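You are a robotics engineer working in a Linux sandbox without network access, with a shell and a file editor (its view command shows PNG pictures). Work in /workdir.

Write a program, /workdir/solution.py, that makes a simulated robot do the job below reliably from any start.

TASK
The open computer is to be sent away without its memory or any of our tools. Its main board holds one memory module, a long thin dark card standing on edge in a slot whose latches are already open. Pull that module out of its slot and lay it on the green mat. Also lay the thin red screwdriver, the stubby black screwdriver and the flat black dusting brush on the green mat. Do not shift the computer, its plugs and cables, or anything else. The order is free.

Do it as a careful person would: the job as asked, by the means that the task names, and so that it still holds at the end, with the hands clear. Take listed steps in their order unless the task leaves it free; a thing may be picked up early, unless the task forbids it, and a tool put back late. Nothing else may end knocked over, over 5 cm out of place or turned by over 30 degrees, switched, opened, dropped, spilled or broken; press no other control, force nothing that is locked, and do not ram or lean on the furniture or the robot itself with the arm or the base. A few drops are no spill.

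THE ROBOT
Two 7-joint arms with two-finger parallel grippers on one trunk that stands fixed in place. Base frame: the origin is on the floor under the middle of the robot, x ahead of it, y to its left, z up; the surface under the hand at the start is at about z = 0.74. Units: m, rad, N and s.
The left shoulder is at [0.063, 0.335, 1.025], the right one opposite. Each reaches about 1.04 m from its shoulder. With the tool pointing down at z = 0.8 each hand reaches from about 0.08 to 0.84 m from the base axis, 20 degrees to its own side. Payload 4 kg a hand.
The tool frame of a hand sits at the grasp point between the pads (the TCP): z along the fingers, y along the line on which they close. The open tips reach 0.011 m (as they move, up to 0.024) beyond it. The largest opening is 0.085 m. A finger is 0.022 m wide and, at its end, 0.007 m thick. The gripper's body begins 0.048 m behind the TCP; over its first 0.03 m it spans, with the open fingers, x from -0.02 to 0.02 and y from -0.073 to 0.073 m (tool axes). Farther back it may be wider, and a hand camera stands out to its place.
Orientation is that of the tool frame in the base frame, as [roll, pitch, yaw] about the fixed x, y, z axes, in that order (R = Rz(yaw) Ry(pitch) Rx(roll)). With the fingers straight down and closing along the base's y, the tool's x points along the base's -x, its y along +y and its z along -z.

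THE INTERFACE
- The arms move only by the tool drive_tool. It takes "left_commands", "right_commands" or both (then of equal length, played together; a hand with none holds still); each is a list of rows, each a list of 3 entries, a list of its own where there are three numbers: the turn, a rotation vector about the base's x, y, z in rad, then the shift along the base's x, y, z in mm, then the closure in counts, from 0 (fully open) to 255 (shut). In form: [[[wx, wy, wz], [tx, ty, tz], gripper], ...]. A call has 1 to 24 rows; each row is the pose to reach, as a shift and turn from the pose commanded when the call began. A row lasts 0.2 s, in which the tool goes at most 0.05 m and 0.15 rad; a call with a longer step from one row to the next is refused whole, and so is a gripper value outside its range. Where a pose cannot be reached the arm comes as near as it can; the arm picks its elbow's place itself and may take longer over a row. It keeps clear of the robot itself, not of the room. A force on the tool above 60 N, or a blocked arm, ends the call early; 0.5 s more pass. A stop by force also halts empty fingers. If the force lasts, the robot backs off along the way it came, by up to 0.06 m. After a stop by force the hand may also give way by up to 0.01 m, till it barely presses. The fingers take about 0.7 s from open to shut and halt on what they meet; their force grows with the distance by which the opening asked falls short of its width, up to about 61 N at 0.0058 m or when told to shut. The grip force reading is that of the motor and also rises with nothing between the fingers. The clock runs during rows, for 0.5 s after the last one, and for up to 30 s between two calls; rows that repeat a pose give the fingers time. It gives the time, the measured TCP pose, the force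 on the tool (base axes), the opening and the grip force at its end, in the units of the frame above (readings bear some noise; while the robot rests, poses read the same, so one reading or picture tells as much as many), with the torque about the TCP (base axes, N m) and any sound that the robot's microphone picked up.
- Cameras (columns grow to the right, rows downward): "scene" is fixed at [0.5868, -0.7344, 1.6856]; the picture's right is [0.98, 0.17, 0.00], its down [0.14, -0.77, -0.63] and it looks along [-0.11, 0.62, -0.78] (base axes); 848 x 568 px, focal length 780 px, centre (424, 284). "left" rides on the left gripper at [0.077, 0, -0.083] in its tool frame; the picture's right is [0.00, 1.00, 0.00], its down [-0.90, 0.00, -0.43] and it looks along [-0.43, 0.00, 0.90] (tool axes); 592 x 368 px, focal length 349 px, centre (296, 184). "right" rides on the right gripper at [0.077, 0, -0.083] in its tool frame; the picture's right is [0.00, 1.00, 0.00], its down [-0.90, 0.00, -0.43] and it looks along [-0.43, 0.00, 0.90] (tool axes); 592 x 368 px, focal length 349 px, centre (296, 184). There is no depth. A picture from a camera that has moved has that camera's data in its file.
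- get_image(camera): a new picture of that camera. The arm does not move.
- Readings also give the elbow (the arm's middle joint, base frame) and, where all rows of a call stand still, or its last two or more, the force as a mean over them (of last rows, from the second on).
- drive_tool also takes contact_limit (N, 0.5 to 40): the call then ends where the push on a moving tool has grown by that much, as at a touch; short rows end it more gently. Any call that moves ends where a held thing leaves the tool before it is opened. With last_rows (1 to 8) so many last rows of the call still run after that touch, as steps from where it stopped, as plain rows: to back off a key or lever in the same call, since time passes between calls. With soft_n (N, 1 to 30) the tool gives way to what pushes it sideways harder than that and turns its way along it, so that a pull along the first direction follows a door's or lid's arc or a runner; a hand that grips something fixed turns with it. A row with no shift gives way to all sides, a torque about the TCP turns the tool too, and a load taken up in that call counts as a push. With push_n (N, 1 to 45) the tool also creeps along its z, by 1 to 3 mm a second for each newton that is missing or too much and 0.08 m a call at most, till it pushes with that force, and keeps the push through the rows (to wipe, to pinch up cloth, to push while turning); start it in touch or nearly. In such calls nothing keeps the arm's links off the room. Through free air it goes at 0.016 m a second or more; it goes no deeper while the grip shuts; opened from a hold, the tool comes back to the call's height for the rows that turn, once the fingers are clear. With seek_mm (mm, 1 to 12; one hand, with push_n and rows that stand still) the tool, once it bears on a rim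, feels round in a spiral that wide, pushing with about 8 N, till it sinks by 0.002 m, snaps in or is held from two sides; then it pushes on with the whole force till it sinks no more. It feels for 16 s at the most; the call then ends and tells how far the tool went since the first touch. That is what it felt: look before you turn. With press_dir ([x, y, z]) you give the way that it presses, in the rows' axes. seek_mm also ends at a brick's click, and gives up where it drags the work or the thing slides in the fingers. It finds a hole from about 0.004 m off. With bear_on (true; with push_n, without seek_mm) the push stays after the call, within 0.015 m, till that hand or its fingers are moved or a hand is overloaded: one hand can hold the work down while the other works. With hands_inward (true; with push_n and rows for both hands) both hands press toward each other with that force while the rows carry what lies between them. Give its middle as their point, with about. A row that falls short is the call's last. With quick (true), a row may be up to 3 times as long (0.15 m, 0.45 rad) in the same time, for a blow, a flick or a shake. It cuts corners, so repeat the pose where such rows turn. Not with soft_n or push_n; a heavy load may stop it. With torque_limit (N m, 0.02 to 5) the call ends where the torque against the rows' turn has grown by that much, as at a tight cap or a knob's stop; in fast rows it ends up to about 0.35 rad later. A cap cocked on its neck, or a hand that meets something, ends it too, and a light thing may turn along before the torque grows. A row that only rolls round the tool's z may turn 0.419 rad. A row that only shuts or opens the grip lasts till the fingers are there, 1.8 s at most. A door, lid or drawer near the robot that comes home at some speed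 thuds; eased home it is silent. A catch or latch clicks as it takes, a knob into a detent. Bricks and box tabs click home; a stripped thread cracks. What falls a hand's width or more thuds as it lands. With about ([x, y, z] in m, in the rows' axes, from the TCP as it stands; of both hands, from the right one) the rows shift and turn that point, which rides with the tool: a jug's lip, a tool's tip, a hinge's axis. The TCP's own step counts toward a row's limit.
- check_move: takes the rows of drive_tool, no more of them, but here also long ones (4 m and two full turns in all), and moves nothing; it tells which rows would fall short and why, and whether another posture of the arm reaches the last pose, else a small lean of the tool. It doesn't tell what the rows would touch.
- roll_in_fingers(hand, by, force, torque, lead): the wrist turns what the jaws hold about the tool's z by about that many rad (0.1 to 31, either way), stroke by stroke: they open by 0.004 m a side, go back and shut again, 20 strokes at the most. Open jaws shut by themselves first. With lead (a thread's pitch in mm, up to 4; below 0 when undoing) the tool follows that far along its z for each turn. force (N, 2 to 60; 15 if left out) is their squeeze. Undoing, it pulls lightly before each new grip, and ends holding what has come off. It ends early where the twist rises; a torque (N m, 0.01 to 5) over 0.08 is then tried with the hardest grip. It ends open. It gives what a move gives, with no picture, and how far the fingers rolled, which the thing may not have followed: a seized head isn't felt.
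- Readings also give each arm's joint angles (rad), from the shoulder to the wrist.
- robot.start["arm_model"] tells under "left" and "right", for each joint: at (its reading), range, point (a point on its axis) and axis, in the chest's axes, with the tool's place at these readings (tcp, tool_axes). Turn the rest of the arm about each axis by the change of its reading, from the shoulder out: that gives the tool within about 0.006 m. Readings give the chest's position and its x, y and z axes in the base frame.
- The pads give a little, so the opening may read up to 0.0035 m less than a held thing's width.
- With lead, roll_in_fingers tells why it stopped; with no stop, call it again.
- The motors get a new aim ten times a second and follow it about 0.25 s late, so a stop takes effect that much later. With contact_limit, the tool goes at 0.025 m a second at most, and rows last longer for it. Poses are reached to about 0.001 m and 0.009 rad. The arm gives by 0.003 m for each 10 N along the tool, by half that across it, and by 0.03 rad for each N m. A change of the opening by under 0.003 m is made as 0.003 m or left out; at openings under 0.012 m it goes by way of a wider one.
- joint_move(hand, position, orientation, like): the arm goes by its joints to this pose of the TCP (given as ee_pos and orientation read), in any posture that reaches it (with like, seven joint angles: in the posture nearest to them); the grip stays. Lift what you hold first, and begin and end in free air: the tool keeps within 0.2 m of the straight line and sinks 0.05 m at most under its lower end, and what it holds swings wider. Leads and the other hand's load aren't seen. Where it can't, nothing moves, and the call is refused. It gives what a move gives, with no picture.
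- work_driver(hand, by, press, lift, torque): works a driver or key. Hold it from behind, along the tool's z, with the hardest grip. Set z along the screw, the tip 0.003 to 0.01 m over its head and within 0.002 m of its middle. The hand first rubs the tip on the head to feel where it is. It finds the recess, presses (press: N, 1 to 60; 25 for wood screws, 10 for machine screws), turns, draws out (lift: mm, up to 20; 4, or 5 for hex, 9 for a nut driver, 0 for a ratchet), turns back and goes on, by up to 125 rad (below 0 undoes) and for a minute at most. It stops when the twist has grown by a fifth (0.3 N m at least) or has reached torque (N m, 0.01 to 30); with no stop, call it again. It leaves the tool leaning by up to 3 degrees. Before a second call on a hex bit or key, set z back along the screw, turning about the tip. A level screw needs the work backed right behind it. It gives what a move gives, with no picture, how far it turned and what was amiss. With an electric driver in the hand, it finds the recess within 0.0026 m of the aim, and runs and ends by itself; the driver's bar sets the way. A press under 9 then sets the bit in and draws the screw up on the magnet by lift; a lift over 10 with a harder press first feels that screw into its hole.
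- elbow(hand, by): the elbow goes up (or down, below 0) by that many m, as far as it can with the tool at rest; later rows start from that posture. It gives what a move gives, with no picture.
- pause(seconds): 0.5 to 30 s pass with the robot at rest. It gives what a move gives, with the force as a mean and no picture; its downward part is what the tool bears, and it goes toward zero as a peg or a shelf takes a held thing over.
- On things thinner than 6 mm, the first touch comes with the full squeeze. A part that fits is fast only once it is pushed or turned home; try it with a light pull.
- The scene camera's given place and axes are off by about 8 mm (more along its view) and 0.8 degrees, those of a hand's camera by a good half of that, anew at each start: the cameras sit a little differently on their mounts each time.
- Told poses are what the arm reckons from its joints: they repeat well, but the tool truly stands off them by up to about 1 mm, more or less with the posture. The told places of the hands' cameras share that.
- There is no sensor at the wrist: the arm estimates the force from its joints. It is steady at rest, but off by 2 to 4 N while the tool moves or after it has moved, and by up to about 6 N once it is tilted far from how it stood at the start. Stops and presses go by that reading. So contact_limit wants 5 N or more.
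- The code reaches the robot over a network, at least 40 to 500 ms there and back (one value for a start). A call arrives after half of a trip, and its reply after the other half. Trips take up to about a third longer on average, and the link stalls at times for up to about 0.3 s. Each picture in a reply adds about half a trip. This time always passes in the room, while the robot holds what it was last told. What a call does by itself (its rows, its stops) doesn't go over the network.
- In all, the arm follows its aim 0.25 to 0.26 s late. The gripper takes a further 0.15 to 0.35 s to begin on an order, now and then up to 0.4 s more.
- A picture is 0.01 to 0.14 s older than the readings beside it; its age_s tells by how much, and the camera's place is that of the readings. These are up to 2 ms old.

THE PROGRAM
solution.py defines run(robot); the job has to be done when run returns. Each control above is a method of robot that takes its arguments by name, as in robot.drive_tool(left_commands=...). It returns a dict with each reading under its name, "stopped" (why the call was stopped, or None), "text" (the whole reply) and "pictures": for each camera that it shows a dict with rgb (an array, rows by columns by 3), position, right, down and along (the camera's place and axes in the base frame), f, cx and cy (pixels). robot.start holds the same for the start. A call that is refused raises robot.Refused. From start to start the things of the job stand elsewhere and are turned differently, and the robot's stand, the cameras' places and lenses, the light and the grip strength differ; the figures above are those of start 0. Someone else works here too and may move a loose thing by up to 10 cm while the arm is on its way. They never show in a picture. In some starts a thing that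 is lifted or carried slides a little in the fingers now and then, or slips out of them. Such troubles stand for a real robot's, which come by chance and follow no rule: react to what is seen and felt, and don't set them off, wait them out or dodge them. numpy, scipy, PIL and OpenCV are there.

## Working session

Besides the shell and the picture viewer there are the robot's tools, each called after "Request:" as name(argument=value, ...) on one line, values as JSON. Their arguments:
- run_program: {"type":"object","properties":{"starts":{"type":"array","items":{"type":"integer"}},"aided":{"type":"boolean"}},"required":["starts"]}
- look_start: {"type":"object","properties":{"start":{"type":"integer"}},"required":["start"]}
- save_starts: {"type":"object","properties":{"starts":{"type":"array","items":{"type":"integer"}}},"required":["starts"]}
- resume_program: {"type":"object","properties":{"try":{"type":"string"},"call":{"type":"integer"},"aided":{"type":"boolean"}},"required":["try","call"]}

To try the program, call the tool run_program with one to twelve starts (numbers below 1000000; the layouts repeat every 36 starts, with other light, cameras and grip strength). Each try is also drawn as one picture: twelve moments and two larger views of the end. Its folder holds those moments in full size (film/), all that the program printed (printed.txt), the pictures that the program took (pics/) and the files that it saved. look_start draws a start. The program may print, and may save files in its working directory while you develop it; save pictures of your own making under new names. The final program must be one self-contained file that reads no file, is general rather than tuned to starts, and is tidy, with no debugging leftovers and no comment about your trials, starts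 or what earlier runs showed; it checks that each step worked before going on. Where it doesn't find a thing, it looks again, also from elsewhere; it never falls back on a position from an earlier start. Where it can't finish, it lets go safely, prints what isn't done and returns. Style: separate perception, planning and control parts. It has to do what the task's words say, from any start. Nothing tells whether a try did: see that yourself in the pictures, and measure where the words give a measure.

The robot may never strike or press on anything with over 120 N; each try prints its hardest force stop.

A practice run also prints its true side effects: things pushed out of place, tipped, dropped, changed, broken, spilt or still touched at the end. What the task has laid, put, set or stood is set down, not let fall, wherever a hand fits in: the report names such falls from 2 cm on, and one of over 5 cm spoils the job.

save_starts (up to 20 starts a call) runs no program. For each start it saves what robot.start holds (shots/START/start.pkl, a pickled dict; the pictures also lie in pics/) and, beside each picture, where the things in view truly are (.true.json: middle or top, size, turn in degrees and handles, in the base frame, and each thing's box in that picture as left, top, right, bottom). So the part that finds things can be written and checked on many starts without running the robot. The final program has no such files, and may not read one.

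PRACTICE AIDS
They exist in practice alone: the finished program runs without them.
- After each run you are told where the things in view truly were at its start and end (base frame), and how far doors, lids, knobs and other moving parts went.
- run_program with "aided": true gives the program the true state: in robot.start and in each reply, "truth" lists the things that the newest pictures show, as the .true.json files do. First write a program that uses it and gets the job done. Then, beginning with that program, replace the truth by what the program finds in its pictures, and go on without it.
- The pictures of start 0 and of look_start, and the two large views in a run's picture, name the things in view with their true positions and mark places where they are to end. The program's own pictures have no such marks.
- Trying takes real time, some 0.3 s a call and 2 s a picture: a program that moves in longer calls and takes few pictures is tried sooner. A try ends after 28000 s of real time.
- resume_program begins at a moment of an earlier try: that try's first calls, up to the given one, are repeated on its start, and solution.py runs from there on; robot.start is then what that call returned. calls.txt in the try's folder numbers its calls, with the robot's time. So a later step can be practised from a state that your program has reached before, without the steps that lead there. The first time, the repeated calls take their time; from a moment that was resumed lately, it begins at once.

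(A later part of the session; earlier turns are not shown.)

```bash
cd /workdir; cat src/20_maps.py src/30_find.py
```

```text
# ======================================================================
# Perception: the bench and the mat
# ======================================================================

class Grid:
    """Square cells over a piece of the bench; rows run along y and columns along x."""

    def __init__(self, area, cell):
        self.origin, self.cell = np.array([area[0][0], area[1][0]]), cell
        self.size = tuple(int((high - low) / cell) + 1 for low, high in area)
        self.shape = self.size[::-1]

    def cells(self, points):
        columns, rows = np.moveaxis(np.rint((points[..., :2] - self.origin) / self.cell).astype(int), -1, 0)
        return np.clip(rows, 0, self.shape[0] - 1), np.clip(columns, 0, self.shape[1] - 1)

    def points(self, rows, columns, z):
        x, y = self.origin[0] + self.cell * columns, self.origin[1] + self.cell * rows
        return np.stack([x, y, z + np.zeros_like(x)], axis=-1)

    def rectify(self, view, image, z):
        """One of a view's images as it would look from straight above if all lay at the height z."""
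        to_level = np.array([[self.cell, 0, self.origin[0]], [0, self.cell, self.origin[1]], [0, 0, 1]])
        return cv2.warpPerspective(image, view.from_level(z) @ to_level, self.size,
                                   flags=cv2.INTER_LINEAR | cv2.WARP_INVERSE_MAP)


class Relief:
    """The surfaces that stereo has found on the bench, as a point cloud."""
    GRID = Grid(BENCH_AREA, 0.002)

    def __init__(self):
        self.cloud = np.zeros((0, 3))

    def update(self, views, step):
        """Replace what these views look at by what they show now."""
        fresh = without_strays(stereo_cloud(views, BENCH_Z - 3 * step, TOP_Z + 2 * step, step))
        covered = sum(view.sees(self.cloud).astype(int) for view in views) >= 3
        self.cloud = np.concatenate([self.cloud[~covered], fresh])

    def remove(self, shape, pose):
        self.cloud = self.cloud[~shape.holds(pose.into(self.cloud), 0.005)]

    def heights(self):
        tops = np.full(self.GRID.shape, BENCH_Z, np.float32)
        np.maximum.at(tops, self.GRID.cells(self.cloud), self.cloud[:, 2].astype(np.float32))
        return ndimage.grey_closing(tops, size=3)

    def ground(self, point):
        """The spot of the relief under a point."""
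        near = self.cloud[norm(self.cloud[:, :2] - point[:2], axis=1) < 0.03, 2]
        return np.append(point[:2], np.median(near) if len(near) else BENCH_Z)


def without_strays(cloud, cell=0.003, least=60):
    """The cloud within the bench's area, without small detached clumps."""
    (x_low, x_high), (y_low, y_high) = BENCH_AREA
    cloud = cloud[((cloud[:, :2] > (x_low, y_low)) & (cloud[:, :2] < (x_high, y_high))).all(axis=1)]
    if not len(cloud):
        return cloud
    index = ((cloud - cloud.min(axis=0)) / cell).astype(int)
    filled = np.zeros(index.max(axis=0) + 1, bool)
    filled[tuple(index.T)] = True
    clump = ndimage.label(filled, np.ones((3, 3, 3)))[0][tuple(index.T)]
    return cloud[np.bincount(clump)[clump] >= least]


def greenness(view):
    red, green, blue = np.moveaxis(view.tone, 2, 0)
    return (((green - red) > 0.13 * green + 0.01) & (green > blue)).astype(np.float32)


class Mat:
    """The green mat: its extent, and how far each spot of it is from its edge and from what lies on it."""
    GRID = Grid(BENCH_AREA, 0.002)
    TOP = BENCH_Z + 0.002

    def __init__(self):
        self.bare = np.zeros(self.GRID.shape, bool)
        self.extent = np.zeros(self.GRID.shape, np.uint8)

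    def update(self, views):
        seen = sum(self.GRID.rectify(v, v.clear.astype(np.float32), self.TOP) for v in views)
        green = sum(self.GRID.rectify(v, greenness(v) * v.clear, self.TOP) for v in views)
        self.bare = np.where(seen > 1.5, green > np.minimum(0.6 * seen, 4.5), self.bare)
        patches, count = ndimage.label(ndimage.binary_opening(self.bare, iterations=2))
        if count:
            rows, columns = np.nonzero(patches == 1 + np.bincount(patches.ravel())[1:].argmax())
            cv2.fillConvexPoly(self.extent, cv2.convexHull(np.column_stack([columns, rows]).astype(np.int32)), 1)

    def cover(self, shape, pose):
        self.bare[self.GRID.cells(pose.out(shape.body(0.002)))] = False

    def room(self):
        return ndimage.distance_transform_edt(self.bare & (self.extent > 0)) * self.GRID.cell

    def lies_under(self, points):
        return bool(self.extent[self.GRID.cells(points)].all())

    def bears(self, shape, pose):
        """Whether the thing lies flat and wholly on the mat."""
        body = pose.out(shape.body())
        low = (pose.position[2] if shape.round else body[:, 2].max()) < self.TOP + shape.thickness / 2 + 0.012
        return low and self.lies_under(body)


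# ======================================================================
# Perception: finding the things
# ======================================================================

Sighting = namedtuple("Sighting", "score pose")


def ranked(sightings):
    return sorted(sightings, key=lambda sighting: -sighting.score)


def area_around(point, radius):
    return tuple((middle - radius, middle + radius) for middle in point[:2])


def place_stencil(grid, levels, layers, spots, weights, count):
    """The level poses at which weighted spots gather the most from a stack of maps, the best first.

    Spots are complex numbers x + iy.  Complex weights and maps are directions, which turn with the spots.
    """
    size = [fft.next_fast_len(n + int(np.abs(spots).max() / grid.cell)) for n in grid.shape]
    spectra = fft.fft2(np.array(layers, np.complex64), size)
    best, best_z, best_yaw = np.zeros((3,) + grid.shape, np.float32)
    for yaw in np.linspace(0, 2 * np.pi, 4 * int(np.abs(spots).max() / grid.cell + 1), endpoint=False):
        spin = np.exp(1j * yaw)
        cells = np.round(spots * spin / grid.cell)
        stencil = np.zeros(size, np.complex64)
        np.add.at(stencil, (cells.imag.astype(int), cells.real.astype(int)),
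                  weights * spin if np.iscomplexobj(weights) else weights)
        gathered = fft.ifft2(spectra * fft.fft2(stencil).conj()).real[:, :grid.shape[0], :grid.shape[1]]
        most = gathered.max(axis=0)
        better = most > best
        best[better], best_z[better], best_yaw[better] = most[better], levels[gathered[:, better].argmax(axis=0)], yaw
    rows, columns = np.nonzero((best == ndimage.maximum_filter(best, 9)) & (best > 0.05))
    return [Sighting(best[cell], Pose(grid.points(*cell, best_z[cell]), turn(best_yaw[cell] * UP)))
            for cell in sorted(zip(rows, columns), key=lambda cell: -best[cell])[:count]]


class Outline:
    """Finds a lying thing by the edges of its patches in one or more views."""

    def __init__(self, shape, views):
        self.shape, self.views = shape, views
        self.shades = [view.tone @ shape.tint for view in views]
        spots, normals = [], []
        for low, high in shape.patches:
            along = np.linspace(low, high, 200)
            side = along - 1j * shape.half_width(along)
            loop = np.concatenate([side, side[::-1].conj(), side[:1]])
            way = np.concatenate([[0], np.cumsum(np.abs(np.diff(loop)))])
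            marks = np.arange(0.001, way[-1] - 0.001, 0.0025)
            tangents = np.interp(marks + 0.0005, way, loop) - np.interp(marks - 0.0005, way, loop)
            spots.append(np.interp(marks, way, loop))
            normals.append(-1j * tangents / np.abs(tangents))
        self.spots, self.normals = np.concatenate(spots), np.concatenate(normals)
        along, across = self.spots.real, self.spots.imag
        self.depths = shape.half_thickness(along)
        if shape.round:
            self.depths = np.sqrt(np.maximum(self.depths ** 2 - across ** 2, 0))
        inner = (along > shape.patches.min() + 0.001) & (along < shape.patches.max() - 0.001)
        self.on_top = inner & (np.abs(self.normals.real) > 0.9) & (not shape.round)

    def edges(self, view, positions, axes):
        """The outline as a view sees it in each of several poses: its points and outward directions."""
        along, across, through = np.moveaxis(axes[:, None], -1, 0)
        sight = unit(positions - view.position)[:, None]
        if self.shape.round:
            across = unit(np.cross(along, sight))
            through = np.cross(along, across)
        points = positions[:, None] + self.spots.real[:, None] * along + self.spots.imag[:, None] * across
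        outward = self.normals.real[:, None] * along + self.normals.imag[:, None] * across
        upper = self.on_top | (((points - view.position) * outward).sum(axis=-1) > 0)
        return points + np.where(upper, self.depths, -self.depths)[..., None] * through, outward

    def scores(self, positions, axes, gap):
        """For each pose, how much of the outline is darker inside than outside, up to 1."""
        total, seen = 0, 0
        for view, shade in zip(self.views, self.shades):
            points, outward = self.edges(view, positions, axes)
            visible = view.sees(points)
            if visible.any():
                step = max(gap, norm(positions[0] - view.position) / view.f) * outward
                contrast = sample(shade, view.project(points + step)) - sample(shade, view.project(points - step))
                total += visible * contrast / (np.abs(contrast) + 0.05)
            seen += visible
        return (total / np.maximum(seen, min(len(self.views), 3))).mean(axis=1)

    def score(self, pose):
        return self.scores(pose.position[None], pose.axes[None], 0.0012)[0]

    def refine(self, pose, free=(1, 1, 1, 1, 1)):
        """The best fit near a pose; free tells which of x, y, z, heading and slope may change."""
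        swing = 1 / np.abs(self.spots).max()
        random = np.random.default_rng(0)
        for spread in np.geomspace(0.003, 0.0003, 14):
            steps = random.normal(size=(48, 5)) * spread * (1, 1, 2, swing, swing) * free
            steps[0] = 0

            def moved(by):
                turns = Rotation.from_rotvec(by[..., 3:4] * UP + by[..., 4:5] * pose.axes[:, 1])
                return Pose(pose.position + by[..., :3], turns.as_matrix() @ pose.axes)

            scores = self.scores(*moved(steps), max(spread, 0.001))
            pose = moved(steps[np.argsort(-scores)[:5]].mean(axis=0))
        return Sighting(self.score(pose), pose)

    def confirms(self, pose):
        """Whether the thing lies in this pose, going by the part of it that the first view can see."""
        fit = self.refine(pose, free=(1, 1, 0, 1, 0))
        visible = self.views[0].sees(self.edges(self.views[0], pose.position[None], pose.axes[None])[0]).mean()
        shift = pose.into(fit.pose.position)
        return visible < 0.2 or (fit.score > 0.35 * visible and abs(shift[0]) < 0.008 and abs(shift[1]) < 0.004)

    def search(self, area, count=6):
        """The likeliest places of the thing in an area, the best first."""
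        grid = Grid(area, 0.003)
        levels = np.arange(BENCH_Z + self.shape.thickness / 2 + 0.002, TOP_Z, 0.009)
        shades = [cv2.GaussianBlur(shade, (0, 0), 1.2) for shade in self.shades]
        layers = []
        for z in levels:
            total, seen = 0, 0
            for view, shade in zip(self.views, shades):
                visible = cv2.erode(grid.rectify(view, view.clear, z), np.ones((5, 5), np.uint8))
                along_y, along_x = np.gradient(grid.rectify(view, shade, z))
                slope = along_x + 1j * along_y
                total, seen = total + visible * slope / (np.abs(slope) + 0.02), seen + visible
            layers.append(total / np.maximum(seen, 3))
        rough = place_stencil(grid, levels, layers, self.spots, self.normals / len(self.spots), count)
        return ranked(self.refine(found.pose) for found in rough)


def standing_modules(cloud, views, area, count=6):
    """Memory modules on edge, the likeliest first: thin level ridges a little above the bench."""
    grid = Grid(area, 0.003)
    tops = np.zeros(grid.shape)
    np.maximum.at(tops, grid.cells(cloud), cloud[:, 2])
    levels = np.arange(BENCH_Z + 0.03, BENCH_Z + 0.08, 0.003)
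    line = np.linspace(*MODULE.stations, 45)
    spots = np.concatenate([line, line + 0.009j, line - 0.009j])
    weights = np.repeat([1, -0.6, -0.6], len(line)) / len(line)
    rough = place_stencil(grid, levels, [np.abs(tops - z) < 0.003 for z in levels], spots, weights, count)
    return ranked(fit_module(cloud, views, found.pose) for found in rough)


def fit_module(cloud, views, edge):
    """A standing module from a rough pose of its top edge, which cloud and pictures both have to bear out."""
    cloud = cloud[norm(cloud - edge.position, axis=1) < 0.15]
    for _ in range(3):
        ridge = fit_ridge(cloud, edge)
        clarity, edge = fit_light_line(views, ridge.pose)
    upright = edge.axes @ turn((np.pi / 2, 0, 0))
    return Sighting(clarity * ridge.score, Pose(edge.position - MODULE.half_widths[0] * UP, upright))


def fit_ridge(cloud, edge):
    """Draw a level edge onto the points near it; the score is the share of it that they follow closely."""
    half, share = MODULE.stations[-1] - 0.01, 0.0
    for _ in range(3):
        points = edge.into(cloud)
        along, across, up = points[(np.abs(points) < (half, 0.007, 0.004)).all(axis=1)].T
        if len(along) > 30:
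            slope, offset = np.polyfit(along, across, 1)
            edge = Pose(edge.out(np.array([0, offset, np.median(up)])), edge.axes @ turn(slope * UP))
            counts, *sums = (np.histogram(along, 20, (-half, half), weights=w)[0] for w in (None, across, up))
            share = (np.hypot(*sums) < 0.002 * counts).mean()
    return Sighting(share, edge)


def fit_light_line(views, edge):
    """Shift an edge onto the fine light line of the module's length that the views show closest to it."""
    along, across = np.meshgrid(np.arange(-0.11, 0.11, 0.001), np.arange(-0.004, 0.004, 0.00025))
    points = edge.out(np.stack([along, across, np.zeros_like(along)], axis=-1))
    seen = np.array([view.sees(points).all(axis=0) for view in views])
    strips = np.array([sample(view.grey, view.project(points)) for view in views])
    strip = (strips * seen[:, None]).sum(axis=0) / np.maximum(seen.sum(axis=0), 3)
    lighter = np.maximum(strip[8:-8] - np.maximum(strip[:-16], strip[16:]), 0)
    length = round(2000 * MODULE.stations[-1])
    pattern = np.repeat([-0.5 / 12, 1 / length, -0.5 / 12], [12, length, 12])
    scores = ndimage.correlate1d(lighter / (lighter + 0.01), pattern, mode="constant")
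    best = np.unravel_index(scores.argmax(), scores.shape)
    return Sighting(scores[best], Pose(points[8:-8][best], edge.axes))


class Bench:
    """All that the cameras have found out: the relief, the mat and where the things were last seen."""
    SURE, WORTH_A_LOOK = 0.5, 0.3

    def __init__(self):
        self.relief, self.mat = Relief(), Mat()
        self.first_views = []
        self.first_seen, self.last_seen = {}, {}

    def note(self, shape, pose):
        self.first_seen.setdefault(shape, pose)
        self.last_seen[shape] = pose

    def find(self, shape, views, area, least):
        """Poses in which the views show the thing with at least this score, the likeliest first."""
        found = standing_modules(self.relief.cloud, views, area) if shape is MODULE else []
        if shape is not MODULE or shape in self.first_seen:
            found += [one for one in Outline(shape, views).search(area) if not self.is_other(shape, one)]
        return [one.pose for one in ranked(found) if one.score > least]

    def is_other(self, shape, sighting):
        """Whether a sighting is another of the things, or a look-alike that has lain there all along."""
        score, pose = sighting
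        body = pose.out(shape.body())
        if any(other.holds(place.into(body), 0.004).mean() > 0.4
               for other, place in self.last_seen.items() if other is not shape):
            return True
        elsewhere = norm(pose.position - self.first_seen.get(shape, pose).position) > 0.02
        return elsewhere and Outline(shape, self.first_views).score(pose) > 0.65 * score
```

```bash
cd /workdir; cat src/40_plan.py src/50_arm.py
```

```text
# ======================================================================
# Planning
# ======================================================================

Grasp = namedtuple("Grasp", "cost pose pitch width opening by_faces")
Plan = namedtuple("Plan", "cost side grasp release laid carry_z")
LAY_OVER = np.radians(45)
HOVER_Z = TOP_Z + 0.045
FARTHEST_VIEW = 0.72


def heading_and_lean(axes):
    """Tool axes split into the heading of an upright hand and the rotation vector that leans it."""
    lean = unit(np.cross(-UP, axes[:, 2])) * np.arccos(np.clip(-axes[2, 2], -1, 1))
    return bearing(turn(-lean) @ axes[:, 0]), lean


class Reach:
    """What an arm can do with its elbow up."""
    LONGEST, SHORTEST, WRIST_BEND, WRIST_TWIST = 0.718, 0.29, 1.95, np.radians(145)

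    def __init__(self, shoulder):
        self.shoulder = shoulder

    def joints(self, positions, axes):
        """The places of the elbow and the wrist."""
        wrist = positions - WRIST_TO_TCP * axes[:, 2]
        span = norm(wrist - self.shoulder, axis=-1, keepdims=True)
        out = (wrist - self.shoulder) / span
        along = np.minimum((span ** 2 + UPPER_ARM ** 2 - FOREARM ** 2) / (2 * span), UPPER_ARM)
        rise = unit(UP - out * out[..., 2:]) * np.sqrt(UPPER_ARM ** 2 - along ** 2)
        return self.shoulder + out * along + rise, wrist

    def twist(self, positions, axes):
        """The hand's heading against the arm's: it cannot pass half a turn."""
        return wrap(heading_and_lean(axes)[0] - bearing(self.joints(positions, axes)[1] - self.shoulder))

    def allows(self, positions, axes):
        elbow, wrist = self.joints(positions, axes)
        span = norm(wrist - self.shoulder, axis=-1)
        return ((span < self.LONGEST) & (span > self.SHORTEST) & (wrist[..., 0] > self.shoulder[0] + 0.12)
                & (unit(wrist - elbow) @ axes[:, 2] > np.cos(self.WRIST_BEND))
                & (np.abs(self.twist(positions, axes)) < self.WRIST_TWIST))

    def within(self, pose):
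        """The pose, drawn in level towards the shoulder if it lies beyond the arm's length."""
        out = self.joints(*pose)[1] - self.shoulder
        excess = norm(out[:2]) - np.sqrt(max((self.LONGEST + 0.006) ** 2 - out[2] ** 2, 0))
        return pose.shifted(-max(excess, 0) * level(bearing(out)))

    def between(self, start, goal, step):
        """Poses along a straight line, turning the way that the wrist allows."""
        (heading, lean), (goal_heading, goal_lean) = heading_and_lean(start.axes), heading_and_lean(goal.axes)
        twist = self.twist(*goal) - self.twist(*start)
        swing = twist + wrap(goal_heading - heading - twist)
        count = max(norm(goal.position - start.position) / step, (abs(swing) + norm(goal_lean - lean)) / 0.13)
        return [Pose(start.position + t * (goal.position - start.position),
                     turn(lean + t * (goal_lean - lean)) @ hand_axes(heading + t * swing))
                for t in np.linspace(0, 1, int(count) + 2)[1:]]


def viewpoint(camera_position, heading, pitch):
    axes = hand_axes(heading, pitch)
    return Pose(camera_position - axes @ CAMERA_AT, axes)


def survey_poses(outward):
    """Hand poses that overlook one half of the bench, turned in many ways so that they calibrate the camera."""
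    spots = [(0.36, 0.30, 1.27, -80, 15), (0.46, 0.34, 1.26, -40, 25), (0.58, 0.30, 1.24, 0, 20),
             (0.62, 0.18, 1.22, 0, 30), (0.55, 0.08, 1.27, -20, 20), (0.42, 0.04, 1.28, -10, 10),
             (0.35, 0.08, 1.26, -60, 20), (0.36, 0.16, 1.22, 70, 25), (0.50, 0.20, 1.15, 40, 10)]
    return [viewpoint(np.array([x, outward * y, z]), outward * np.radians(heading), np.radians(pitch))
            for x, y, z, heading, pitch in spots]


def inspection_poses(reach, target, distance, swing):
    """Four hand poses for stereo of a target, as squarely above it as the arm manages."""
    heading = bearing(target - reach.shoulder)
    height = max(distance, HOVER_Z + 0.095 - target[2])
    square = 0.12 * height * np.array([(-1, -1, 0), (1, -1, 0), (1, 1, 0), (-1, 1, 0)])
    for back in sorted(np.arange(-0.3, 0.5, 0.02), key=abs):
        middle = target + height * UP - back * level(heading)
        for pitch in np.radians((20, 28)) + np.arctan2(back, height):
            poses = [viewpoint(middle + corner, heading + swing, pitch) for corner in square]
            if middle[0] < FARTHEST_VIEW and all(reach.allows(*pose) for pose in poses):
                return poses
    return []


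def hand_points(opening):
    """Points on the hand's surface in the tool frame, close together on the fingertips."""
    points = []
    for box in finger_boxes(opening) + HAND_BOXES:
        spacing = 0.003 if box[2][1] > 0 else 0.007 if box[2][0] > -0.1 else 0.012
        ticks = [np.linspace(low, high, int((high - low) / spacing) + 2) for low, high in box]
        block = np.stack(np.meshgrid(*ticks, indexing="ij"), axis=-1)
        skin = np.zeros(block.shape[:3], bool)
        skin[:, :, -1] = skin[[0, -1], ::2, ::2] = skin[::2, [0, -1], ::2] = True
        points.append(block[skin])
    return np.concatenate(points)


class Planner:
    """Chooses grasps, places and ways from the relief and the mat as they are known now."""

    def __init__(self, bench, reaches):
        self.reaches = reaches
        self.grid = bench.relief.GRID
        self.heights = bench.relief.heights()
        self.near = [ndimage.maximum_filter(self.heights, size) for size in (1, 3, 7)]
        self.under_arm = ndimage.maximum_filter(self.heights, 45)
        self.room = bench.mat.room()

    def crowding(self, points):
        """How much of these points lies in, or close beside, what stands on the bench."""
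        cells = self.grid.cells(points)
        depths = [np.clip((heights[cells] - points[..., 2] - 0.003) / 0.005, 0, 1) for heights in self.near]
        return (0.2 * depths[0] + 0.05 * depths[1] + 0.01 * depths[2]).sum(axis=-1)

    def arm_fits(self, side, positions, axes):
        reach = self.reaches[side]
        elbow, wrist = reach.joints(positions, axes)
        links = np.stack([elbow + t * (wrist - elbow) for t in np.linspace(0, 1, 5)])
        clear = (links[..., 2] - self.under_arm[self.grid.cells(links)] > 0.075).all(axis=0)
        return reach.allows(positions, axes) & clear

    def top_near(self, start, goal, radius):
        """The height of the highest thing within a radius of a straight way."""
        rows, columns = self.grid.cells(np.array([start, goal]))
        way = np.zeros(self.grid.shape, np.uint8)
        cv2.line(way, (columns[0], rows[0]), (columns[1], rows[1]), 1, int(2 * radius / self.grid.cell))
        return float(self.heights[way > 0].max())

    def grasps(self, shape, thing, failed):
        """Ways to take the thing, the best first; those like a failed one count as worse."""
        along, across, through = thing.axes.T
        by_faces = not shape.round and abs(through[2]) < abs(across[2])
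        closing = unit(np.cross(UP, along)) if shape.round else through if by_faces else across
        rolls = np.radians((0, -15, 15, -30, 30) if shape.round else (0,))
        options = []
        for station, width in shape.grips:
            height = 2 * shape.half_width(station) if by_faces else shape.thickness
            width = shape.thickness if by_faces else width
            sink = height / 2 - min(height, 0.015 if by_faces else 0.028)
            for slack, slack_cost in zip((0.007, 0.012) if by_faces else (0.018, 0.009), (0.0, 0.6)):
                points = hand_points(width + slack)
                for x, roll, pitch in itertools.product((along, -along), rolls, np.radians(np.arange(-45, 46, 5))):
                    y = closing if np.cross(x, closing)[2] < 0 else -closing
                    square = np.column_stack([x, y, np.cross(x, y)]) @ turn((roll, 0, 0))
                    axes = square @ turn((0, pitch, 0))
                    lean = norm(heading_and_lean(axes)[1])
                    if lean > np.radians(52):
                        continue
                    tips = thing.position + station * along - square[:, 2] * (sink + 0.011 * abs(np.sin(pitch)))
                    pose = Pose(tips - axes[:, 2] * tip_reach(width), axes)
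                    cost = (self.crowding(pose.out(points)) + slack_cost + 40 * abs(station - shape.grips[0, 0])
                            + 3 * abs(pitch) + 2 * lean)
                    cost += sum(1.5 for old in failed if old.opening == width + slack
                                and norm(old.pose.position - pose.position) < 0.01)
                    options.append(Grasp(cost, pose, pitch, width, width + slack, by_faces))
        return sorted(options, key=lambda grasp: grasp.cost)

    def release(self, side, shape, thing, grasp):
        """The best place on the mat for a thing held so: cost, the hand's pose and the thing's; or None."""
        rows, columns = np.nonzero(self.room[::4, ::4] > 0.012)
        spots = self.grid.points(4 * rows, 4 * columns, Mat.TOP)
        held = grasp.pose.into(thing.out(shape.body(0.008)))
        middle = grasp.pose.into(thing.position)
        hand = hand_points(grasp.opening)[::5]
        others = [reach.shoulder for name, reach in self.reaches.items() if name != side]
        best = None
        for heading, roll in itertools.product(np.radians(np.arange(-180, 180, 15)),
                                               (LAY_OVER, -LAY_OVER) if grasp.by_faces else (0.0,)):
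            axes = hand_axes(heading, grasp.pitch, roll)
            offset = -(axes @ middle) * (1, 1, 0) - (held @ axes[2]).min() * UP
            positions = spots + offset
            fits = self.arm_fits(side, positions, axes) & self.reaches[side].allows(positions + 0.08 * UP, axes)
            if not fits.any():
                continue
            flat = turn(bearing(axes @ grasp.pose.axes.T @ thing.axes[:, 0]) * UP)
            around = offset + hand @ axes.T
            footprint = np.concatenate([shape.body(0.008) @ flat.T, around[around[:, 2] < 0.02]])
            room = self.room[self.grid.cells(spots[fits, None] + footprint[:len(held)])].min(axis=1)
            finger_room = self.room[self.grid.cells(spots[fits, None] + footprint)].min(axis=1)
            cost = (60 * np.maximum(0.025 - room, 0) + 60 * np.maximum(0.012 - finger_room, 0) + 1e3 * (room < 0.007)
                    + 5 * self.crowding(spots[fits, None] + around)
                    + 0.15 * np.abs(self.reaches[side].twist(positions[fits], axes) - self.reaches[side].twist(*grasp.pose))
                    + 2 * norm(spots[fits] - self.reaches[side].shoulder, axis=1)
                    - 2 * norm(spots[fits] - others[0], axis=1))
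            k = cost.argmin()
            if cost[k] < 20 and (best is None or cost[k] < best[0]):
                best = (cost[k], Pose(positions[fits][k], axes), Pose(spots[fits][k] + shape.thickness / 2 * UP, flat))
        return best

    def plan(self, shape, thing, handicaps, failed):
        """The best way to bring the thing to the mat, or None; handicaps names the arms and their extra costs."""
        grasps = self.grasps(shape, thing, failed)
        best = None
        for side, handicap in handicaps.items():
            tried = set()
            for grasp in grasps:
                if grasp.cost > 25 or len(tried) > 11 or (best and grasp.cost + handicap > best.cost + 0.6):
                    break
                kind = (round(grasp.pitch, 2), grasp.pose.axes[:, 0] @ thing.axes[:, 0] > 0)
                ends = np.array([grasp.pose.position, grasp.pose.at_height(HOVER_Z - 0.01).position])
                if kind in tried or not self.arm_fits(side, ends, grasp.pose.axes).all():
                    continue
                tried.add(kind)
                release = self.release(side, shape, thing, grasp)
                if release and (best is None or grasp.cost + handicap + release[0] < best.cost):
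                    carry_z = self.top_near(grasp.pose.position, release[1].position, 0.13) + 0.085
                    best = Plan(grasp.cost + handicap + release[0], side, grasp, *release[1:], carry_z)
        return best


# ======================================================================
# Control: one arm
# ======================================================================

class Setback(Exception):
    """A step has not worked out."""


class Arm:
    """Moves one arm, works its gripper and takes its camera's pictures."""

    def __init__(self, robot, side):
        self.robot, self.side = robot, side
        self.reading = robot.start
        self.aim = self.pose
        self.closure = self.counts(self.opening)
        self.mount = np.zeros(6)
        shoulder = np.array(robot.start["arm_model"][side]["point"][1]) + robot.start["chest position"]
        self.reach = Reach(shoulder)
        self.outward = np.sign(shoulder[1])
        self.rest = Pose(np.array([0.33, 0.55 * self.outward, 1.12]), hand_axes(0.6 * self.outward))

    def read(self, name):
        return np.array(self.reading[f"{self.side}_{name}"], float)

    @property
    def pose(self):
        return Pose(self.read("ee_pos"), Rotation.from_euler("xyz", self.read("orientation")).as_matrix())

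    @property
    def opening(self):
        return float(self.read("opening"))

    @property
    def holding(self):
        return self.closure == self.counts(0) and self.opening > 0.0008

    @staticmethod
    def counts(opening):
        return int(np.clip(round(255 * (1 - opening / FULL_OPENING)), 0, 255))

    def drive(self, poses, **options):
        """Play poses as rows; returns why the robot stopped short, or None."""
        for first in range(0, len(poses), 24):
            part = poses[first:first + 24]
            rows = [[Rotation.from_matrix(pose.axes @ self.aim.axes.T).as_rotvec().tolist(),
                     (1000 * (pose.position - self.aim.position)).tolist(), self.closure] for pose in part]
            self.reading = self.robot.drive_tool(**{f"{self.side}_commands": rows}, **options)
            self.aim = part[-1]
            load = norm(self.read("ft_force"))
            if self.reading["stopped"] or norm(self.pose.position - self.aim.position) > 0.008 + 0.0003 * load:
                self.aim = self.pose
                return self.reading["stopped"] or "the arm fell short"
            if load < 7:
                drift = Rotation.from_matrix(self.pose.axes @ self.aim.axes.T).as_rotvec()
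                self.aim = Pose(0.6 * self.aim.position + 0.4 * self.pose.position, turn(0.4 * drift) @ self.aim.axes)
        return None

    def way(self, goals, step):
        goals = [self.reach.within(goal) for goal in goals]
        return [pose for start, goal in zip([self.aim] + goals, goals) for pose in self.reach.between(start, goal, step)]

    def move(self, *goals, step=0.04):
        stopped = self.drive(self.way(goals, step))
        if stopped:
            raise Setback(stopped)

    def travel(self, goal):
        """Go to a pose in free air, rising above everything on the bench first."""
        self.move(*([self.aim.at_height(HOVER_Z)] if self.aim.position[2] < HOVER_Z - 0.015 else []), goal)

    def touch(self, goal):
        """Go slowly towards a pose; True if something was met on the way."""
        return self.drive(self.way([goal], 0.004), contact_limit=6) is not None

    def set_opening(self, opening):
        if self.counts(opening) != self.closure:
            self.closure = self.counts(opening)
            self.drive([self.aim] * 2)

    def raise_elbow(self):
        sag = self.reach.joints(*self.pose)[0][2] - self.read("elbow")[2]
        if sag > 0.02:
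            with suppress(self.robot.Refused):
                self.reading = self.robot.elbow(hand=self.side, by=float(sag))

    def unfold(self):
        """Go to the resting pose by the joints, into the plain posture with the elbow up."""
        position, axes = self.rest
        swing, twist = bearing(position - self.reach.shoulder), self.reach.twist(position, axes)
        like = [float(-self.outward * swing), 0.1, 0.0, 1.5, 0.0, 1.5, float(-self.outward * twist)]
        try:
            self.reading = self.robot.joint_move(hand=self.side, position=position.tolist(), like=like,
                                                 orientation=Rotation.from_matrix(axes).as_euler("xyz").tolist())
            self.aim = self.pose
        except self.robot.Refused:
            self.travel(self.rest)

    def look(self):
        return View(self.robot.get_image(camera=self.side)["pictures"][self.side], self.opening, self.mount)

    def look_from(self, poses):
        views = []
        for pose in poses:
            self.travel(pose)
            self.set_opening(FULL_OPENING)
            views.append(self.look())
        return views
```

```bash
cd /workdir; cat src/60_job.py dev/spy.py dev/drop.py dev/data.py dev/f1.py dev/f2.py dev/lg dev/ll
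```

```text
# ======================================================================
# Control: picking up and laying down
# ======================================================================

def take(arm, shape, thing, grasp, wary):
    """Go down round the thing and grip it; when wary, see on the way that it still lies there."""
    def check():
        if wary and not grasp.by_faces and not Outline(shape, [arm.look()]).confirms(thing):
            raise Setback("it is no longer seen where it was")

    arm.travel(grasp.pose.at_height(HOVER_Z))
    arm.set_opening(grasp.opening)
    arm.raise_elbow()
    arm.move(grasp.pose.shifted(0.045 * UP))
    check()
    to_the_ground = 0.0 if shape.round or grasp.by_faces else 0.005
    if arm.touch(grasp.pose.shifted(-to_the_ground * UP)):
        arm.move(arm.aim.shifted((0.0005 + tip_reach(grasp.width) - tip_reach(grasp.opening)) * UP))
    if arm.pose.position[2] > grasp.pose.position[2] + 0.006:
        raise Setback("the hand met something on its way down")
    check()
    arm.set_opening(0)
    if not arm.holding or abs(arm.opening - grasp.width) > 0.005:
        found = arm.opening
        arm.set_opening(grasp.opening)
        raise Setback(f"the fingers shut to {1000 * found:.0f} mm")


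def carry(arm, plan):
    """Draw the thing straight up, slowly at first, and bring it over its place."""
    def move(goal, step):
        arm.move(goal, step=step)
        if not arm.holding:
            raise Setback("it has slipped out of the fingers")

    move(arm.aim.shifted(0.03 * UP), 0.003)
    move(arm.aim.at_height(plan.carry_z), 0.02)
    move(plan.release.at_height(plan.carry_z), 0.025)
    arm.raise_elbow()
    move(plan.release.shifted(0.04 * UP), 0.025)


def set_down(arm, floor, grasp):
    """Lower the hand towards a pose till the thing rests, let go and draw back."""
    arm.touch(floor)
    if not arm.holding:
        raise Setback("it has slipped out of the fingers")
    arm.set_opening(arm.opening + (0.009 if grasp.by_faces else grasp.opening - grasp.width))
    closing = arm.aim.axes[:, 1]
    if grasp.by_faces and abs(closing[2]) > 0.3:
        from_under_it = -np.sign(closing[2]) * level(bearing(closing))
        arm.move(arm.aim.shifted(0.025 * from_under_it + 0.002 * UP), step=0.003)
    arm.move(arm.aim.shifted(0.04 * UP), step=0.01)


# ======================================================================
# Control: the job
# ======================================================================

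class Job:
    """Works through the things with one arm at a time, while the other rests at the side."""
    THINGS = (BRUSH, STUBBY, RED, MODULE)
    ROUNDS, ATTEMPTS = 3, 5
    CLOSE, FAR = 0.21, 0.38

    def __init__(self, robot):
        self.arms = {side: Arm(robot, side) for side in ("left", "right")}
        self.setbacks = (Setback, robot.Refused)
        self.arm = None
        self.bench = Bench()
        self.done = set()

    def use(self, arm):
        if self.arm not in (None, arm):
            self.arm.travel(self.arm.rest)
        self.arm = arm
        return arm

    def survey(self):
        """Look over the whole bench with each hand; this also calibrates their cameras."""
        everything = []
        for arm in self.arms.values():
            views = self.use(arm).look_from(survey_poses(arm.outward))
            if not arm.mount.any():
                mount = calibrate_mount(views)
                if mount is None:
                    raise Setback(f"the {arm.side} camera shows too little to be calibrated")
                arm.mount = mount
                for view in views:
                    view.set_mount(mount)
            self.bench.relief.update(views, 0.004)
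            everything += views
        self.bench.mat.update(everything)
        self.bench.first_views = self.bench.first_views or everything
        return everything

    def inspect(self, target, distance, swing=0.0):
        """Stereo views of a target; the other arm takes them only if it gets a clearly better look."""
        def aside(arm):
            cameras = [pose.out(CAMERA_AT)[:2] for pose in poses[arm]]
            return norm(np.mean(cameras, axis=0) - target[:2]) + 0.05 * (arm is not self.arm) if cameras else np.inf

        poses = {arm: inspection_poses(arm.reach, target, distance, swing) for arm in self.arms.values()}
        arm = min(poses, key=aside)
        views = self.use(arm).look_from(poses[arm])
        if views:
            self.bench.relief.update(views, 0.012 * distance)
            if self.bench.mat.lies_under(target) and self.bench.mat.lies_under(views[0].position):
                self.bench.mat.update(views)
        return views

    def look_for(self, shape, spot, distance, least, swing=0.0):
        views = self.inspect(spot, distance, swing)
        return self.bench.find(shape, views, area_around(spot, 0.8 * distance), least) if views else []

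    def leads(self, shape, hint):
        """Spots where the thing may lie; looks farther afield as they run out."""
        def anywhere(views):
            return self.bench.find(shape, views, BENCH_AREA, Bench.WORTH_A_LOOK)

        if hint is None:
            yield from (pose.position for pose in anywhere(self.bench.first_views or self.survey())[:3])
        else:
            yield hint
            yield from (pose.position for pose in self.look_for(shape, hint, self.FAR, Bench.WORTH_A_LOOK, 1.2)[:2])
        yield from (pose.position for pose in anywhere(self.survey())[:4])

    def locate(self, shape, hint):
        """The thing's pose from a close look centred on it, or None if it is nowhere to be seen."""
        for spot in self.leads(shape, hint):
            found = self.look_for(shape, spot, self.CLOSE, Bench.SURE)
            if found and norm((found[0].position - spot)[:2]) > 0.04:
                found = self.look_for(shape, found[0].position, self.CLOSE, Bench.SURE)
            if found:
                self.bench.note(shape, found[0])
                return found[0]
        return None

    def fetch(self, shape):
        """Bring one thing to the mat; True once it has been seen lying there."""
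        hint = self.bench.last_seen[shape].position if shape in self.bench.last_seen else None
        failed, tried_at, changed_hands = [], None, False
        for attempt in itertools.count():
            thing = self.locate(shape, hint)
            if thing is None:
                raise Setback("it is nowhere to be seen")
            if self.bench.mat.bears(shape, thing):
                self.bench.mat.cover(shape, thing)
                return
            if attempt > self.ATTEMPTS:
                raise Setback("several attempts have failed")
            hint = thing.position
            self.bench.relief.remove(shape, thing)
            planner = Planner(self.bench, {side: arm.reach for side, arm in self.arms.items()})
            handicaps = {side: (arm is not self.arm) * (20 if changed_hands else 0.5) for side, arm in self.arms.items()}
            plan = planner.plan(shape, thing, handicaps, failed)
            if plan is None:
                raise Setback("no hand can bring it to a free place on the mat")
            changed_hands = plan.side != self.arm.side
            arm = self.use(self.arms[plan.side])
            if changed_hands:
                continue
            try:
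                take(arm, shape, thing, plan.grasp, tried_at is None or norm(tried_at - hint) > 0.003)
                carry(arm, plan)
                set_down(arm, plan.release.shifted(-0.01 * UP), plan.grasp)
                hint = plan.laid.position
            except self.setbacks as setback:
                print(f"{shape.name}: {setback}")
                failed.append(plan.grasp)
                tried_at = hint
                if arm.holding:
                    set_down(arm, arm.aim.at_height(BENCH_Z), plan.grasp)
                hint = self.bench.relief.ground(arm.pose.out(plan.grasp.pose.into(thing.position)))

    def review(self):
        """Look at the mat once more and take back what no longer lies as it was laid."""
        places = {shape: self.bench.last_seen[shape] for shape in self.done}
        views = self.inspect(np.mean([pose.position for pose in places.values()], axis=0), self.FAR)
        self.done = {shape for shape, pose in places.items()
                     if views and Outline(shape, views).refine(pose).score > Bench.SURE}

    def work(self):
        for arm in self.arms.values():
            arm.unfold()
        for round_number in range(self.ROUNDS):
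            for shape in (shape for shape in self.THINGS if shape not in self.done):
                try:
                    self.fetch(shape)
                    self.done.add(shape)
                except self.setbacks as setback:
                    print(f"{shape.name}: {setback}")
            if self.done and round_number == 0:
                self.review()
        self.use(None)


def run(robot):
    job = Job(robot)
    try:
        job.work()
    except job.setbacks as setback:
        print(f"Stopped: {setback}")
    for shape in job.THINGS:
        print(f"The {shape.name} lies on the mat." if shape in job.done else
              f"NOT DONE: the {shape.name} has not been seen on the mat.")


# ---- development wrapper: logs calls and saves pictures
import pickle, time, traceback
class Spy:
    def __init__(s,r): s.r=r; s.start=r.start; s.Refused=r.Refused; s.pics=[]; s.last=r.start; s.truth={t['name']:t for t in r.start.get('truth',[])}; s.log=open('log.txt','w'); s.tag=''
    def say(s,*a): print(*a,file=s.log); s.log.flush()
    def __getattr__(s,n):
        def f(**k):
            try: r=getattr(s.r,n)(**k)
            except s.Refused as e: s.say('REFUSED',n,e); raise
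            if n=='get_image':
                c=k['camera']; p=dict(r['pictures'][c]); p['cam']=c; p['opening']=s.last.get(c+'_opening'); p['truth']=r.get('truth'); p['tag']=s.tag
                p['rgb']=cv2.imencode('.png',p['rgb'])[1]; s.pics.append(p); s.say('  pic',len(s.pics)-1,c)
                for t in r.get('truth') or []:
                    o=s.truth.get(t['name'])
                    if any(w in t['name'] for w in('four giga','screwdriver','brush')) and (o is None or norm(np.array(o['centre'])-t['centre'])>0.0015 or abs(o['tilt']-t['tilt'])>1): s.say('    TRUTH',t['name'],t['centre'],t['yaw'],t['tilt'],t['foot_top_z'])
                    s.truth[t['name']]=t
            elif n!='check_move':
                s.last=r; h=k.get('hand') or ('left' if 'left_commands' in k else 'right')
                ex={a:b for a,b in r.items() if not a.startswith(('left_','right_','chest','stopped')) and 'joints allow' not in a and a not in('text','time','truth','pictures')}
                s.say(' ',r['time'],n[:5],h[0],r[h+'_ee_pos'],'F',r[h+'_ft_force'],'op',r[h+'_opening'],r[h+'_gripper_force'],'q',np.round(r[h+'_joint angles'],1).tolist(),{a:b for a,b in k.items() if a in('contact_limit','by','push_n','soft_n')} or '',(r['stopped'] or '')[:70],ex or '')
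            return r
        return f
def _fmt(p): return f"{p.position.round(4).tolist()} yaw {np.degrees(bearing(p.axes[:,0])):.0f} sl {np.degrees(np.arcsin(p.axes[2,0])):.0f}"
def _wrap(owner,name,before=None,after=None):
    f=getattr(owner,name) if owner else globals()[name]
    def g(*a,**k):
        if before: before(*a,**k)
        r=f(*a,**k)
        if after: after(r,*a,**k)
        return r
    setattr(owner,name,g) if owner else globals().__setitem__(name,g)
def _tag(t): SPY.tag=t; SPY.say('--',t)
_wrap(Job,'survey',lambda j:_tag('resurvey' if j.bench.first_views else 'survey'),lambda r,j:SPY.say('mounts',[(1000*a.mount).round(1).tolist() for a in j.arms.values()]))
_wrap(Job,'fetch',lambda j,s:SPY.say('=====',s.name))
_wrap(Job,'review',lambda j:_tag('review'),lambda r,j:SPY.say('reviewed',len(j.done)))
_wrap(Job,'look_for',lambda j,s,p,d,*a:_tag(('close ' if d<0.3 else 'far ')+s.name))
_wrap(Outline,'search',None,lambda r,o,*a:SPY.say('search',' | '.join(f'{x.score:.2f} {_fmt(x.pose)}' for x in r[:3])))
_wrap(Outline,'confirms',None,lambda r,o,p:SPY.say('confirms',r,round(o.score(p),2)))
_wrap(None,'standing_modules',None,lambda r,*a:SPY.say('standing',' | '.join(f'{x.score:.2f} {_fmt(x.pose)}' for x in r[:3])))
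_wrap(Bench,'note',lambda b,s,p:SPY.say('located',s.name,_fmt(p)))
_wrap(Planner,'plan',None,lambda p,pl,s,t,*a:SPY.say('plan',p and (p.side,round(float(p.cost),2),round(float(p.grasp.cost),2),'pitch',round(np.degrees(p.grasp.pitch)),t.into(p.grasp.pose.position).round(3).tolist(),round(float(p.grasp.opening),3),_fmt(p.laid),round(p.carry_z,3))))
_wrap(None,'take',lambda a,s,*x:_tag('pick '+s.name))
_wrap(None,'carry',lambda *x:SPY.say('-- carry'))
_wrap(None,'set_down',lambda *x:SPY.say('-- set down'))
_run=run
def run(robot):
    global print, SPY
    SPY=s=Spy(robot); _p=__builtins__['print'] if isinstance(__builtins__,dict) else __builtins__.print
    def print(*a,**k):
        _p(*a,**k)
        if 'file' not in k: _p('>>',*a,file=s.log)
    t=time.process_time()
    try: _run(s)
    finally: pickle.dump(s.pics,open('pics.pkl','wb')); s.say('cpu',time.process_time()-t)

# ---- development experiment: let things go on the way and record how they lie
KEY={STUBBY:'stubby screwdriver',RED:'small red screwdriver',BRUSH:'dusting brush',MODULE:'four gigabyte memory module'}
def _run(robot):
    job=Job(robot); rng=np.random.default_rng(int(robot.start['pictures']['scene']['rgb'].sum()))
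    for a in job.arms.values(): a.unfold()
    job.survey()
    tp=lambda s:np.array(robot.truth[KEY[s]]['centre'])
    for shape in (RED,MODULE,STUBBY,BRUSH):
        robot.say('=====',shape.name)
        try:
            for k in range(4):
                F=job.look_for(shape,tp(shape),job.CLOSE,0.45)
                if not F: break
                thing=F[0]; job.bench.relief.remove(shape,thing)
                plan=Planner(job.bench,{s:a.reach for s,a in job.arms.items()}).plan(shape,thing,{s:(a is not job.arm)*(20 if k else 0.5) for s,a in job.arms.items()},[])
                if plan is None: break
                if plan.side!=job.arm.side: job.use(job.arms[plan.side]); continue
                a=job.arm
                try: take(a,shape,thing,plan.grasp,True)
                except Setback as e: robot.say('setback',e); continue
                u=rng.random(); early,mid={MODULE:(0.5,0.7),RED:(0.25,0.55),STUBBY:(0.15,0.35),BRUSH:(0.1,0.25)}[shape]
                try:
                    a.move(a.aim.shifted(rng.uniform(0.015,0.04)*UP),step=0.003)
                    if u>early: a.move(a.aim.at_height(plan.carry_z if u>mid else rng.uniform(a.aim.position[2],plan.carry_z)),step=0.02)
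                    if u>mid:
                        w=a.way([plan.release.at_height(plan.carry_z)],0.025); n=1+int(len(w)*rng.uniform(0,0.75)); w=w[:n+3]; c=a.closure; a.closure=a.counts(a.opening+0.012)
                        rows=[[Rotation.from_matrix(p.axes@a.aim.axes.T).as_rotvec().tolist(),(1000*(p.position-a.aim.position)).tolist(),c if i<n-1 else a.closure] for i,p in enumerate(w)][:24]
                        a.reading=robot.drive_tool(**{a.side+'_commands':rows}); a.aim=a.pose; a.drive([a.aim]*2)
                    else: a.set_opening(a.opening+0.009)
                except Setback as e: robot.say('setback',e)
                robot.say('let go at',a.pose.position.round(3),(a.pose.position-plan.grasp.pose.position).round(3))
                robot.tag='resurvey '+shape.name
                for b in sorted(job.arms.values(),key=lambda b:b is not a): job.use(b).look_from(survey_poses(b.outward))
                if tp(shape)[2]>0.7:
                    robot.tag='fallen '+shape.name
                    for b in sorted(job.arms.values(),key=lambda b:b is not job.arm): job.use(b).look_from(inspection_poses(b.reach,tp(shape)+np.append(rng.normal(0,0.008,2),0),job.CLOSE,0))
                break
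        except Setback as e: print('setback',shape.name,e)
import pickle,sys,glob,os,time
SRC=sorted(glob.glob('/workdir/src/*.py'))
exec(compile(''.join(open(f).read() for f in SRC),'/workdir/all.py','exec'))
open('/workdir/all.py','w').write(''.join(open(f).read() for f in SRC))
np.set_printoptions(precision=4,suppress=True,linewidth=200)
RUNS=['004_start1']+[f'005_start{i}' for i in [0]+list(range(2,13))]
KEY={STUBBY:'stubby screwdriver',RED:'small red screwdriver',BRUSH:'dusting brush',MODULE:'four gigabyte memory module'}
def raw(run):
    P=pickle.load(open(f'/workdir/runs/{run}/pics.pkl','rb'))
    return P
def dec(p):
    q=dict(p); q['rgb']=cv2.imdecode(p['rgb'],1); return q
def mounts(run,P):
    f=f'/workdir/runs/{run}/mounts.pkl'
    if not os.path.exists(f):
        m={}
        for s in('left','right'):
            V=[View(dec(p),p['opening']) for p in P if p['tag']=='survey' and p['cam']==s]
            m[s]=calibrate_mount(V)
        pickle.dump(m,open(f,'wb'))
    return pickle.load(open(f,'rb'))
class Run:
    def __init__(s,run):
        s.name=run; s.P=raw(run); s.m=mounts(run,s.P); s.truths=[]; t={}
        for p in s.P:
            t=dict(t); t.update({x['name']:x for x in p['truth'] or []}); s.truths.append(t)
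    def idx(s,tag,cam=None): return [i for i,p in enumerate(s.P) if p['tag']==tag and p['cam']!='scene' and cam in(None,p['cam'])]
    def view(s,i): p=s.P[i]; return View(dec(p),p['opening'],s.m[p['cam']])
    def views(s,tag,cam=None): return [s.view(i) for i in s.idx(tag,cam)]
    def true(s,shape,i):
        t=s.truths[i][KEY[shape]]; y=np.radians(t['yaw']+(90 if shape in(RED,MODULE) else 0))
        R=turn(y*UP)
        if shape is MODULE and t['tilt']<45: R=R@turn((np.pi/2,0,0))
        return Pose(np.array(t['centre']),R)
def tile(ims,cols,out):
    ims=list(ims)
    h=max(i.shape[0] for i in ims); w=max(i.shape[1] for i in ims)
    ims=[cv2.copyMakeBorder(i if i.ndim==3 else cv2.cvtColor(i,cv2.COLOR_GRAY2BGR),0,h-i.shape[0]+2,0,w-i.shape[1]+2,0) for i in ims]
    while len(ims)%cols: ims.append(ims[0]*0)
    cv2.imwrite(out,np.vstack([np.hstack(ims[i:i+cols]) for i in range(0,len(ims),cols)]))
def bgr(v,g=0.7,label=None):
    im=(255*(v.rgb[:,:,::-1]/255.)**g).astype(np.uint8).copy()
    if label: cv2.putText(im,str(label),(5,20),0,0.6,(0,255,255),2)
    return im
from data import *
cv2.setNumThreads(1)
def err(s,p,th):
    c=th.position-0.0213*th.axes[:,0]*(s is RED)
    dy=wrap(bearing(p.axes[:,0])-bearing(th.axes[:,0]))
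    if s in(RED,MODULE): dy=wrap(2*dy)/2
    return f"{((p.position-c)*1000).round(1)} yaw {np.degrees(dy):.1f} slope {np.degrees(np.arcsin(p.axes[2,0])):.1f}",c
if __name__=='__main__':
  for run in RUNS[int(sys.argv[1])::2]:
    r=Run(run); V=r.views('survey')
    for s in(BRUSH,STUBBY,RED):
        t=time.time(); F=Outline(s,V).search(BENCH_AREA); t1=time.time(); th=r.true(s,13); e,c=err(s,F[0].pose,th)
        o=[f for f in F if norm(f.pose.position-c)>0.012]
        I=r.idx('close '+s.name)[:4]; th=r.true(s,I[-1])
        G=Outline(s,[r.view(i) for i in I]).search(area_around(th.position,0.18)); e2,c=err(s,G[0].pose,th); o2=[f for f in G if norm(f.pose.position-c)>0.012]
        print(run[4:],s.name[:6],f'{F[0].score:.2f}',e,'| 2nd',o and f'{o[0].score:.2f} {o[0].pose.position.round(2)}','|| close',f'{G[0].score:.2f}',e2,o2 and f'{o2[0].score:.2f}',f't {t1-t:.0f} {time.time()-t1:.0f}',flush=True)
from f1 import *
for run in RUNS[int(sys.argv[1])::2]:
    r=Run(run); C=pickle.load(open(f'/workdir/runs/{run}/clouds.pkl','rb')); th=r.true(MODULE,r.idx('close '+MODULE.name)[0]); s=MODULE
    t=time.time(); F=standing_modules(C['survey'].astype(float),r.views('survey'),BENCH_AREA); t1=time.time()
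    G=standing_modules(C[MODULE.name].astype(float),r.views('close '+s.name)[:4],area_around(th.position,0.18))
    e,c=err(s,F[0].pose,th); o=[f for f in F if norm(f.pose.position-c)>0.012]; e2,c=err(s,G[0].pose,th); o2=[f for f in G if norm(f.pose.position-c)>0.012]
    print(run[4:],f'{F[0].score:.2f}',e,'| 2nd',o and f'{o[0].score:.2f} {o[0].pose.position.round(2)}','|| close',f'{G[0].score:.2f}',e2,o2 and f'{o2[0].score:.2f}',f't {t1-t:.0f} {time.time()-t1:.0f}',flush=True)
#!/bin/bash
# brief log
grep -v "^  pic\|^  [0-9]" /workdir/runs/$1/log.txt | cut -c1-${2:-170}
#!/bin/bash
grep -v "^  pic" /workdir/runs/$1/log.txt | sed 's/ q \[[^]]*\]//' | cut -c1-${2:-170}
```

```bash
cd /workdir; cat src/*.py > solution.py; python -c "import solution"; ls runs | tail -15; du -sh runs; df -h /workdir | tail -1
```

```text
007_start40
007_start41
007_start8
008_start42
008_start43
008_start44
008_start45
008_start46
008_start47
008_start48
008_start49
008_start50
008_start51
008_start52
008_start55
3.0G	runs
/dev/vda        252G  4.5G   77G   6% /
```

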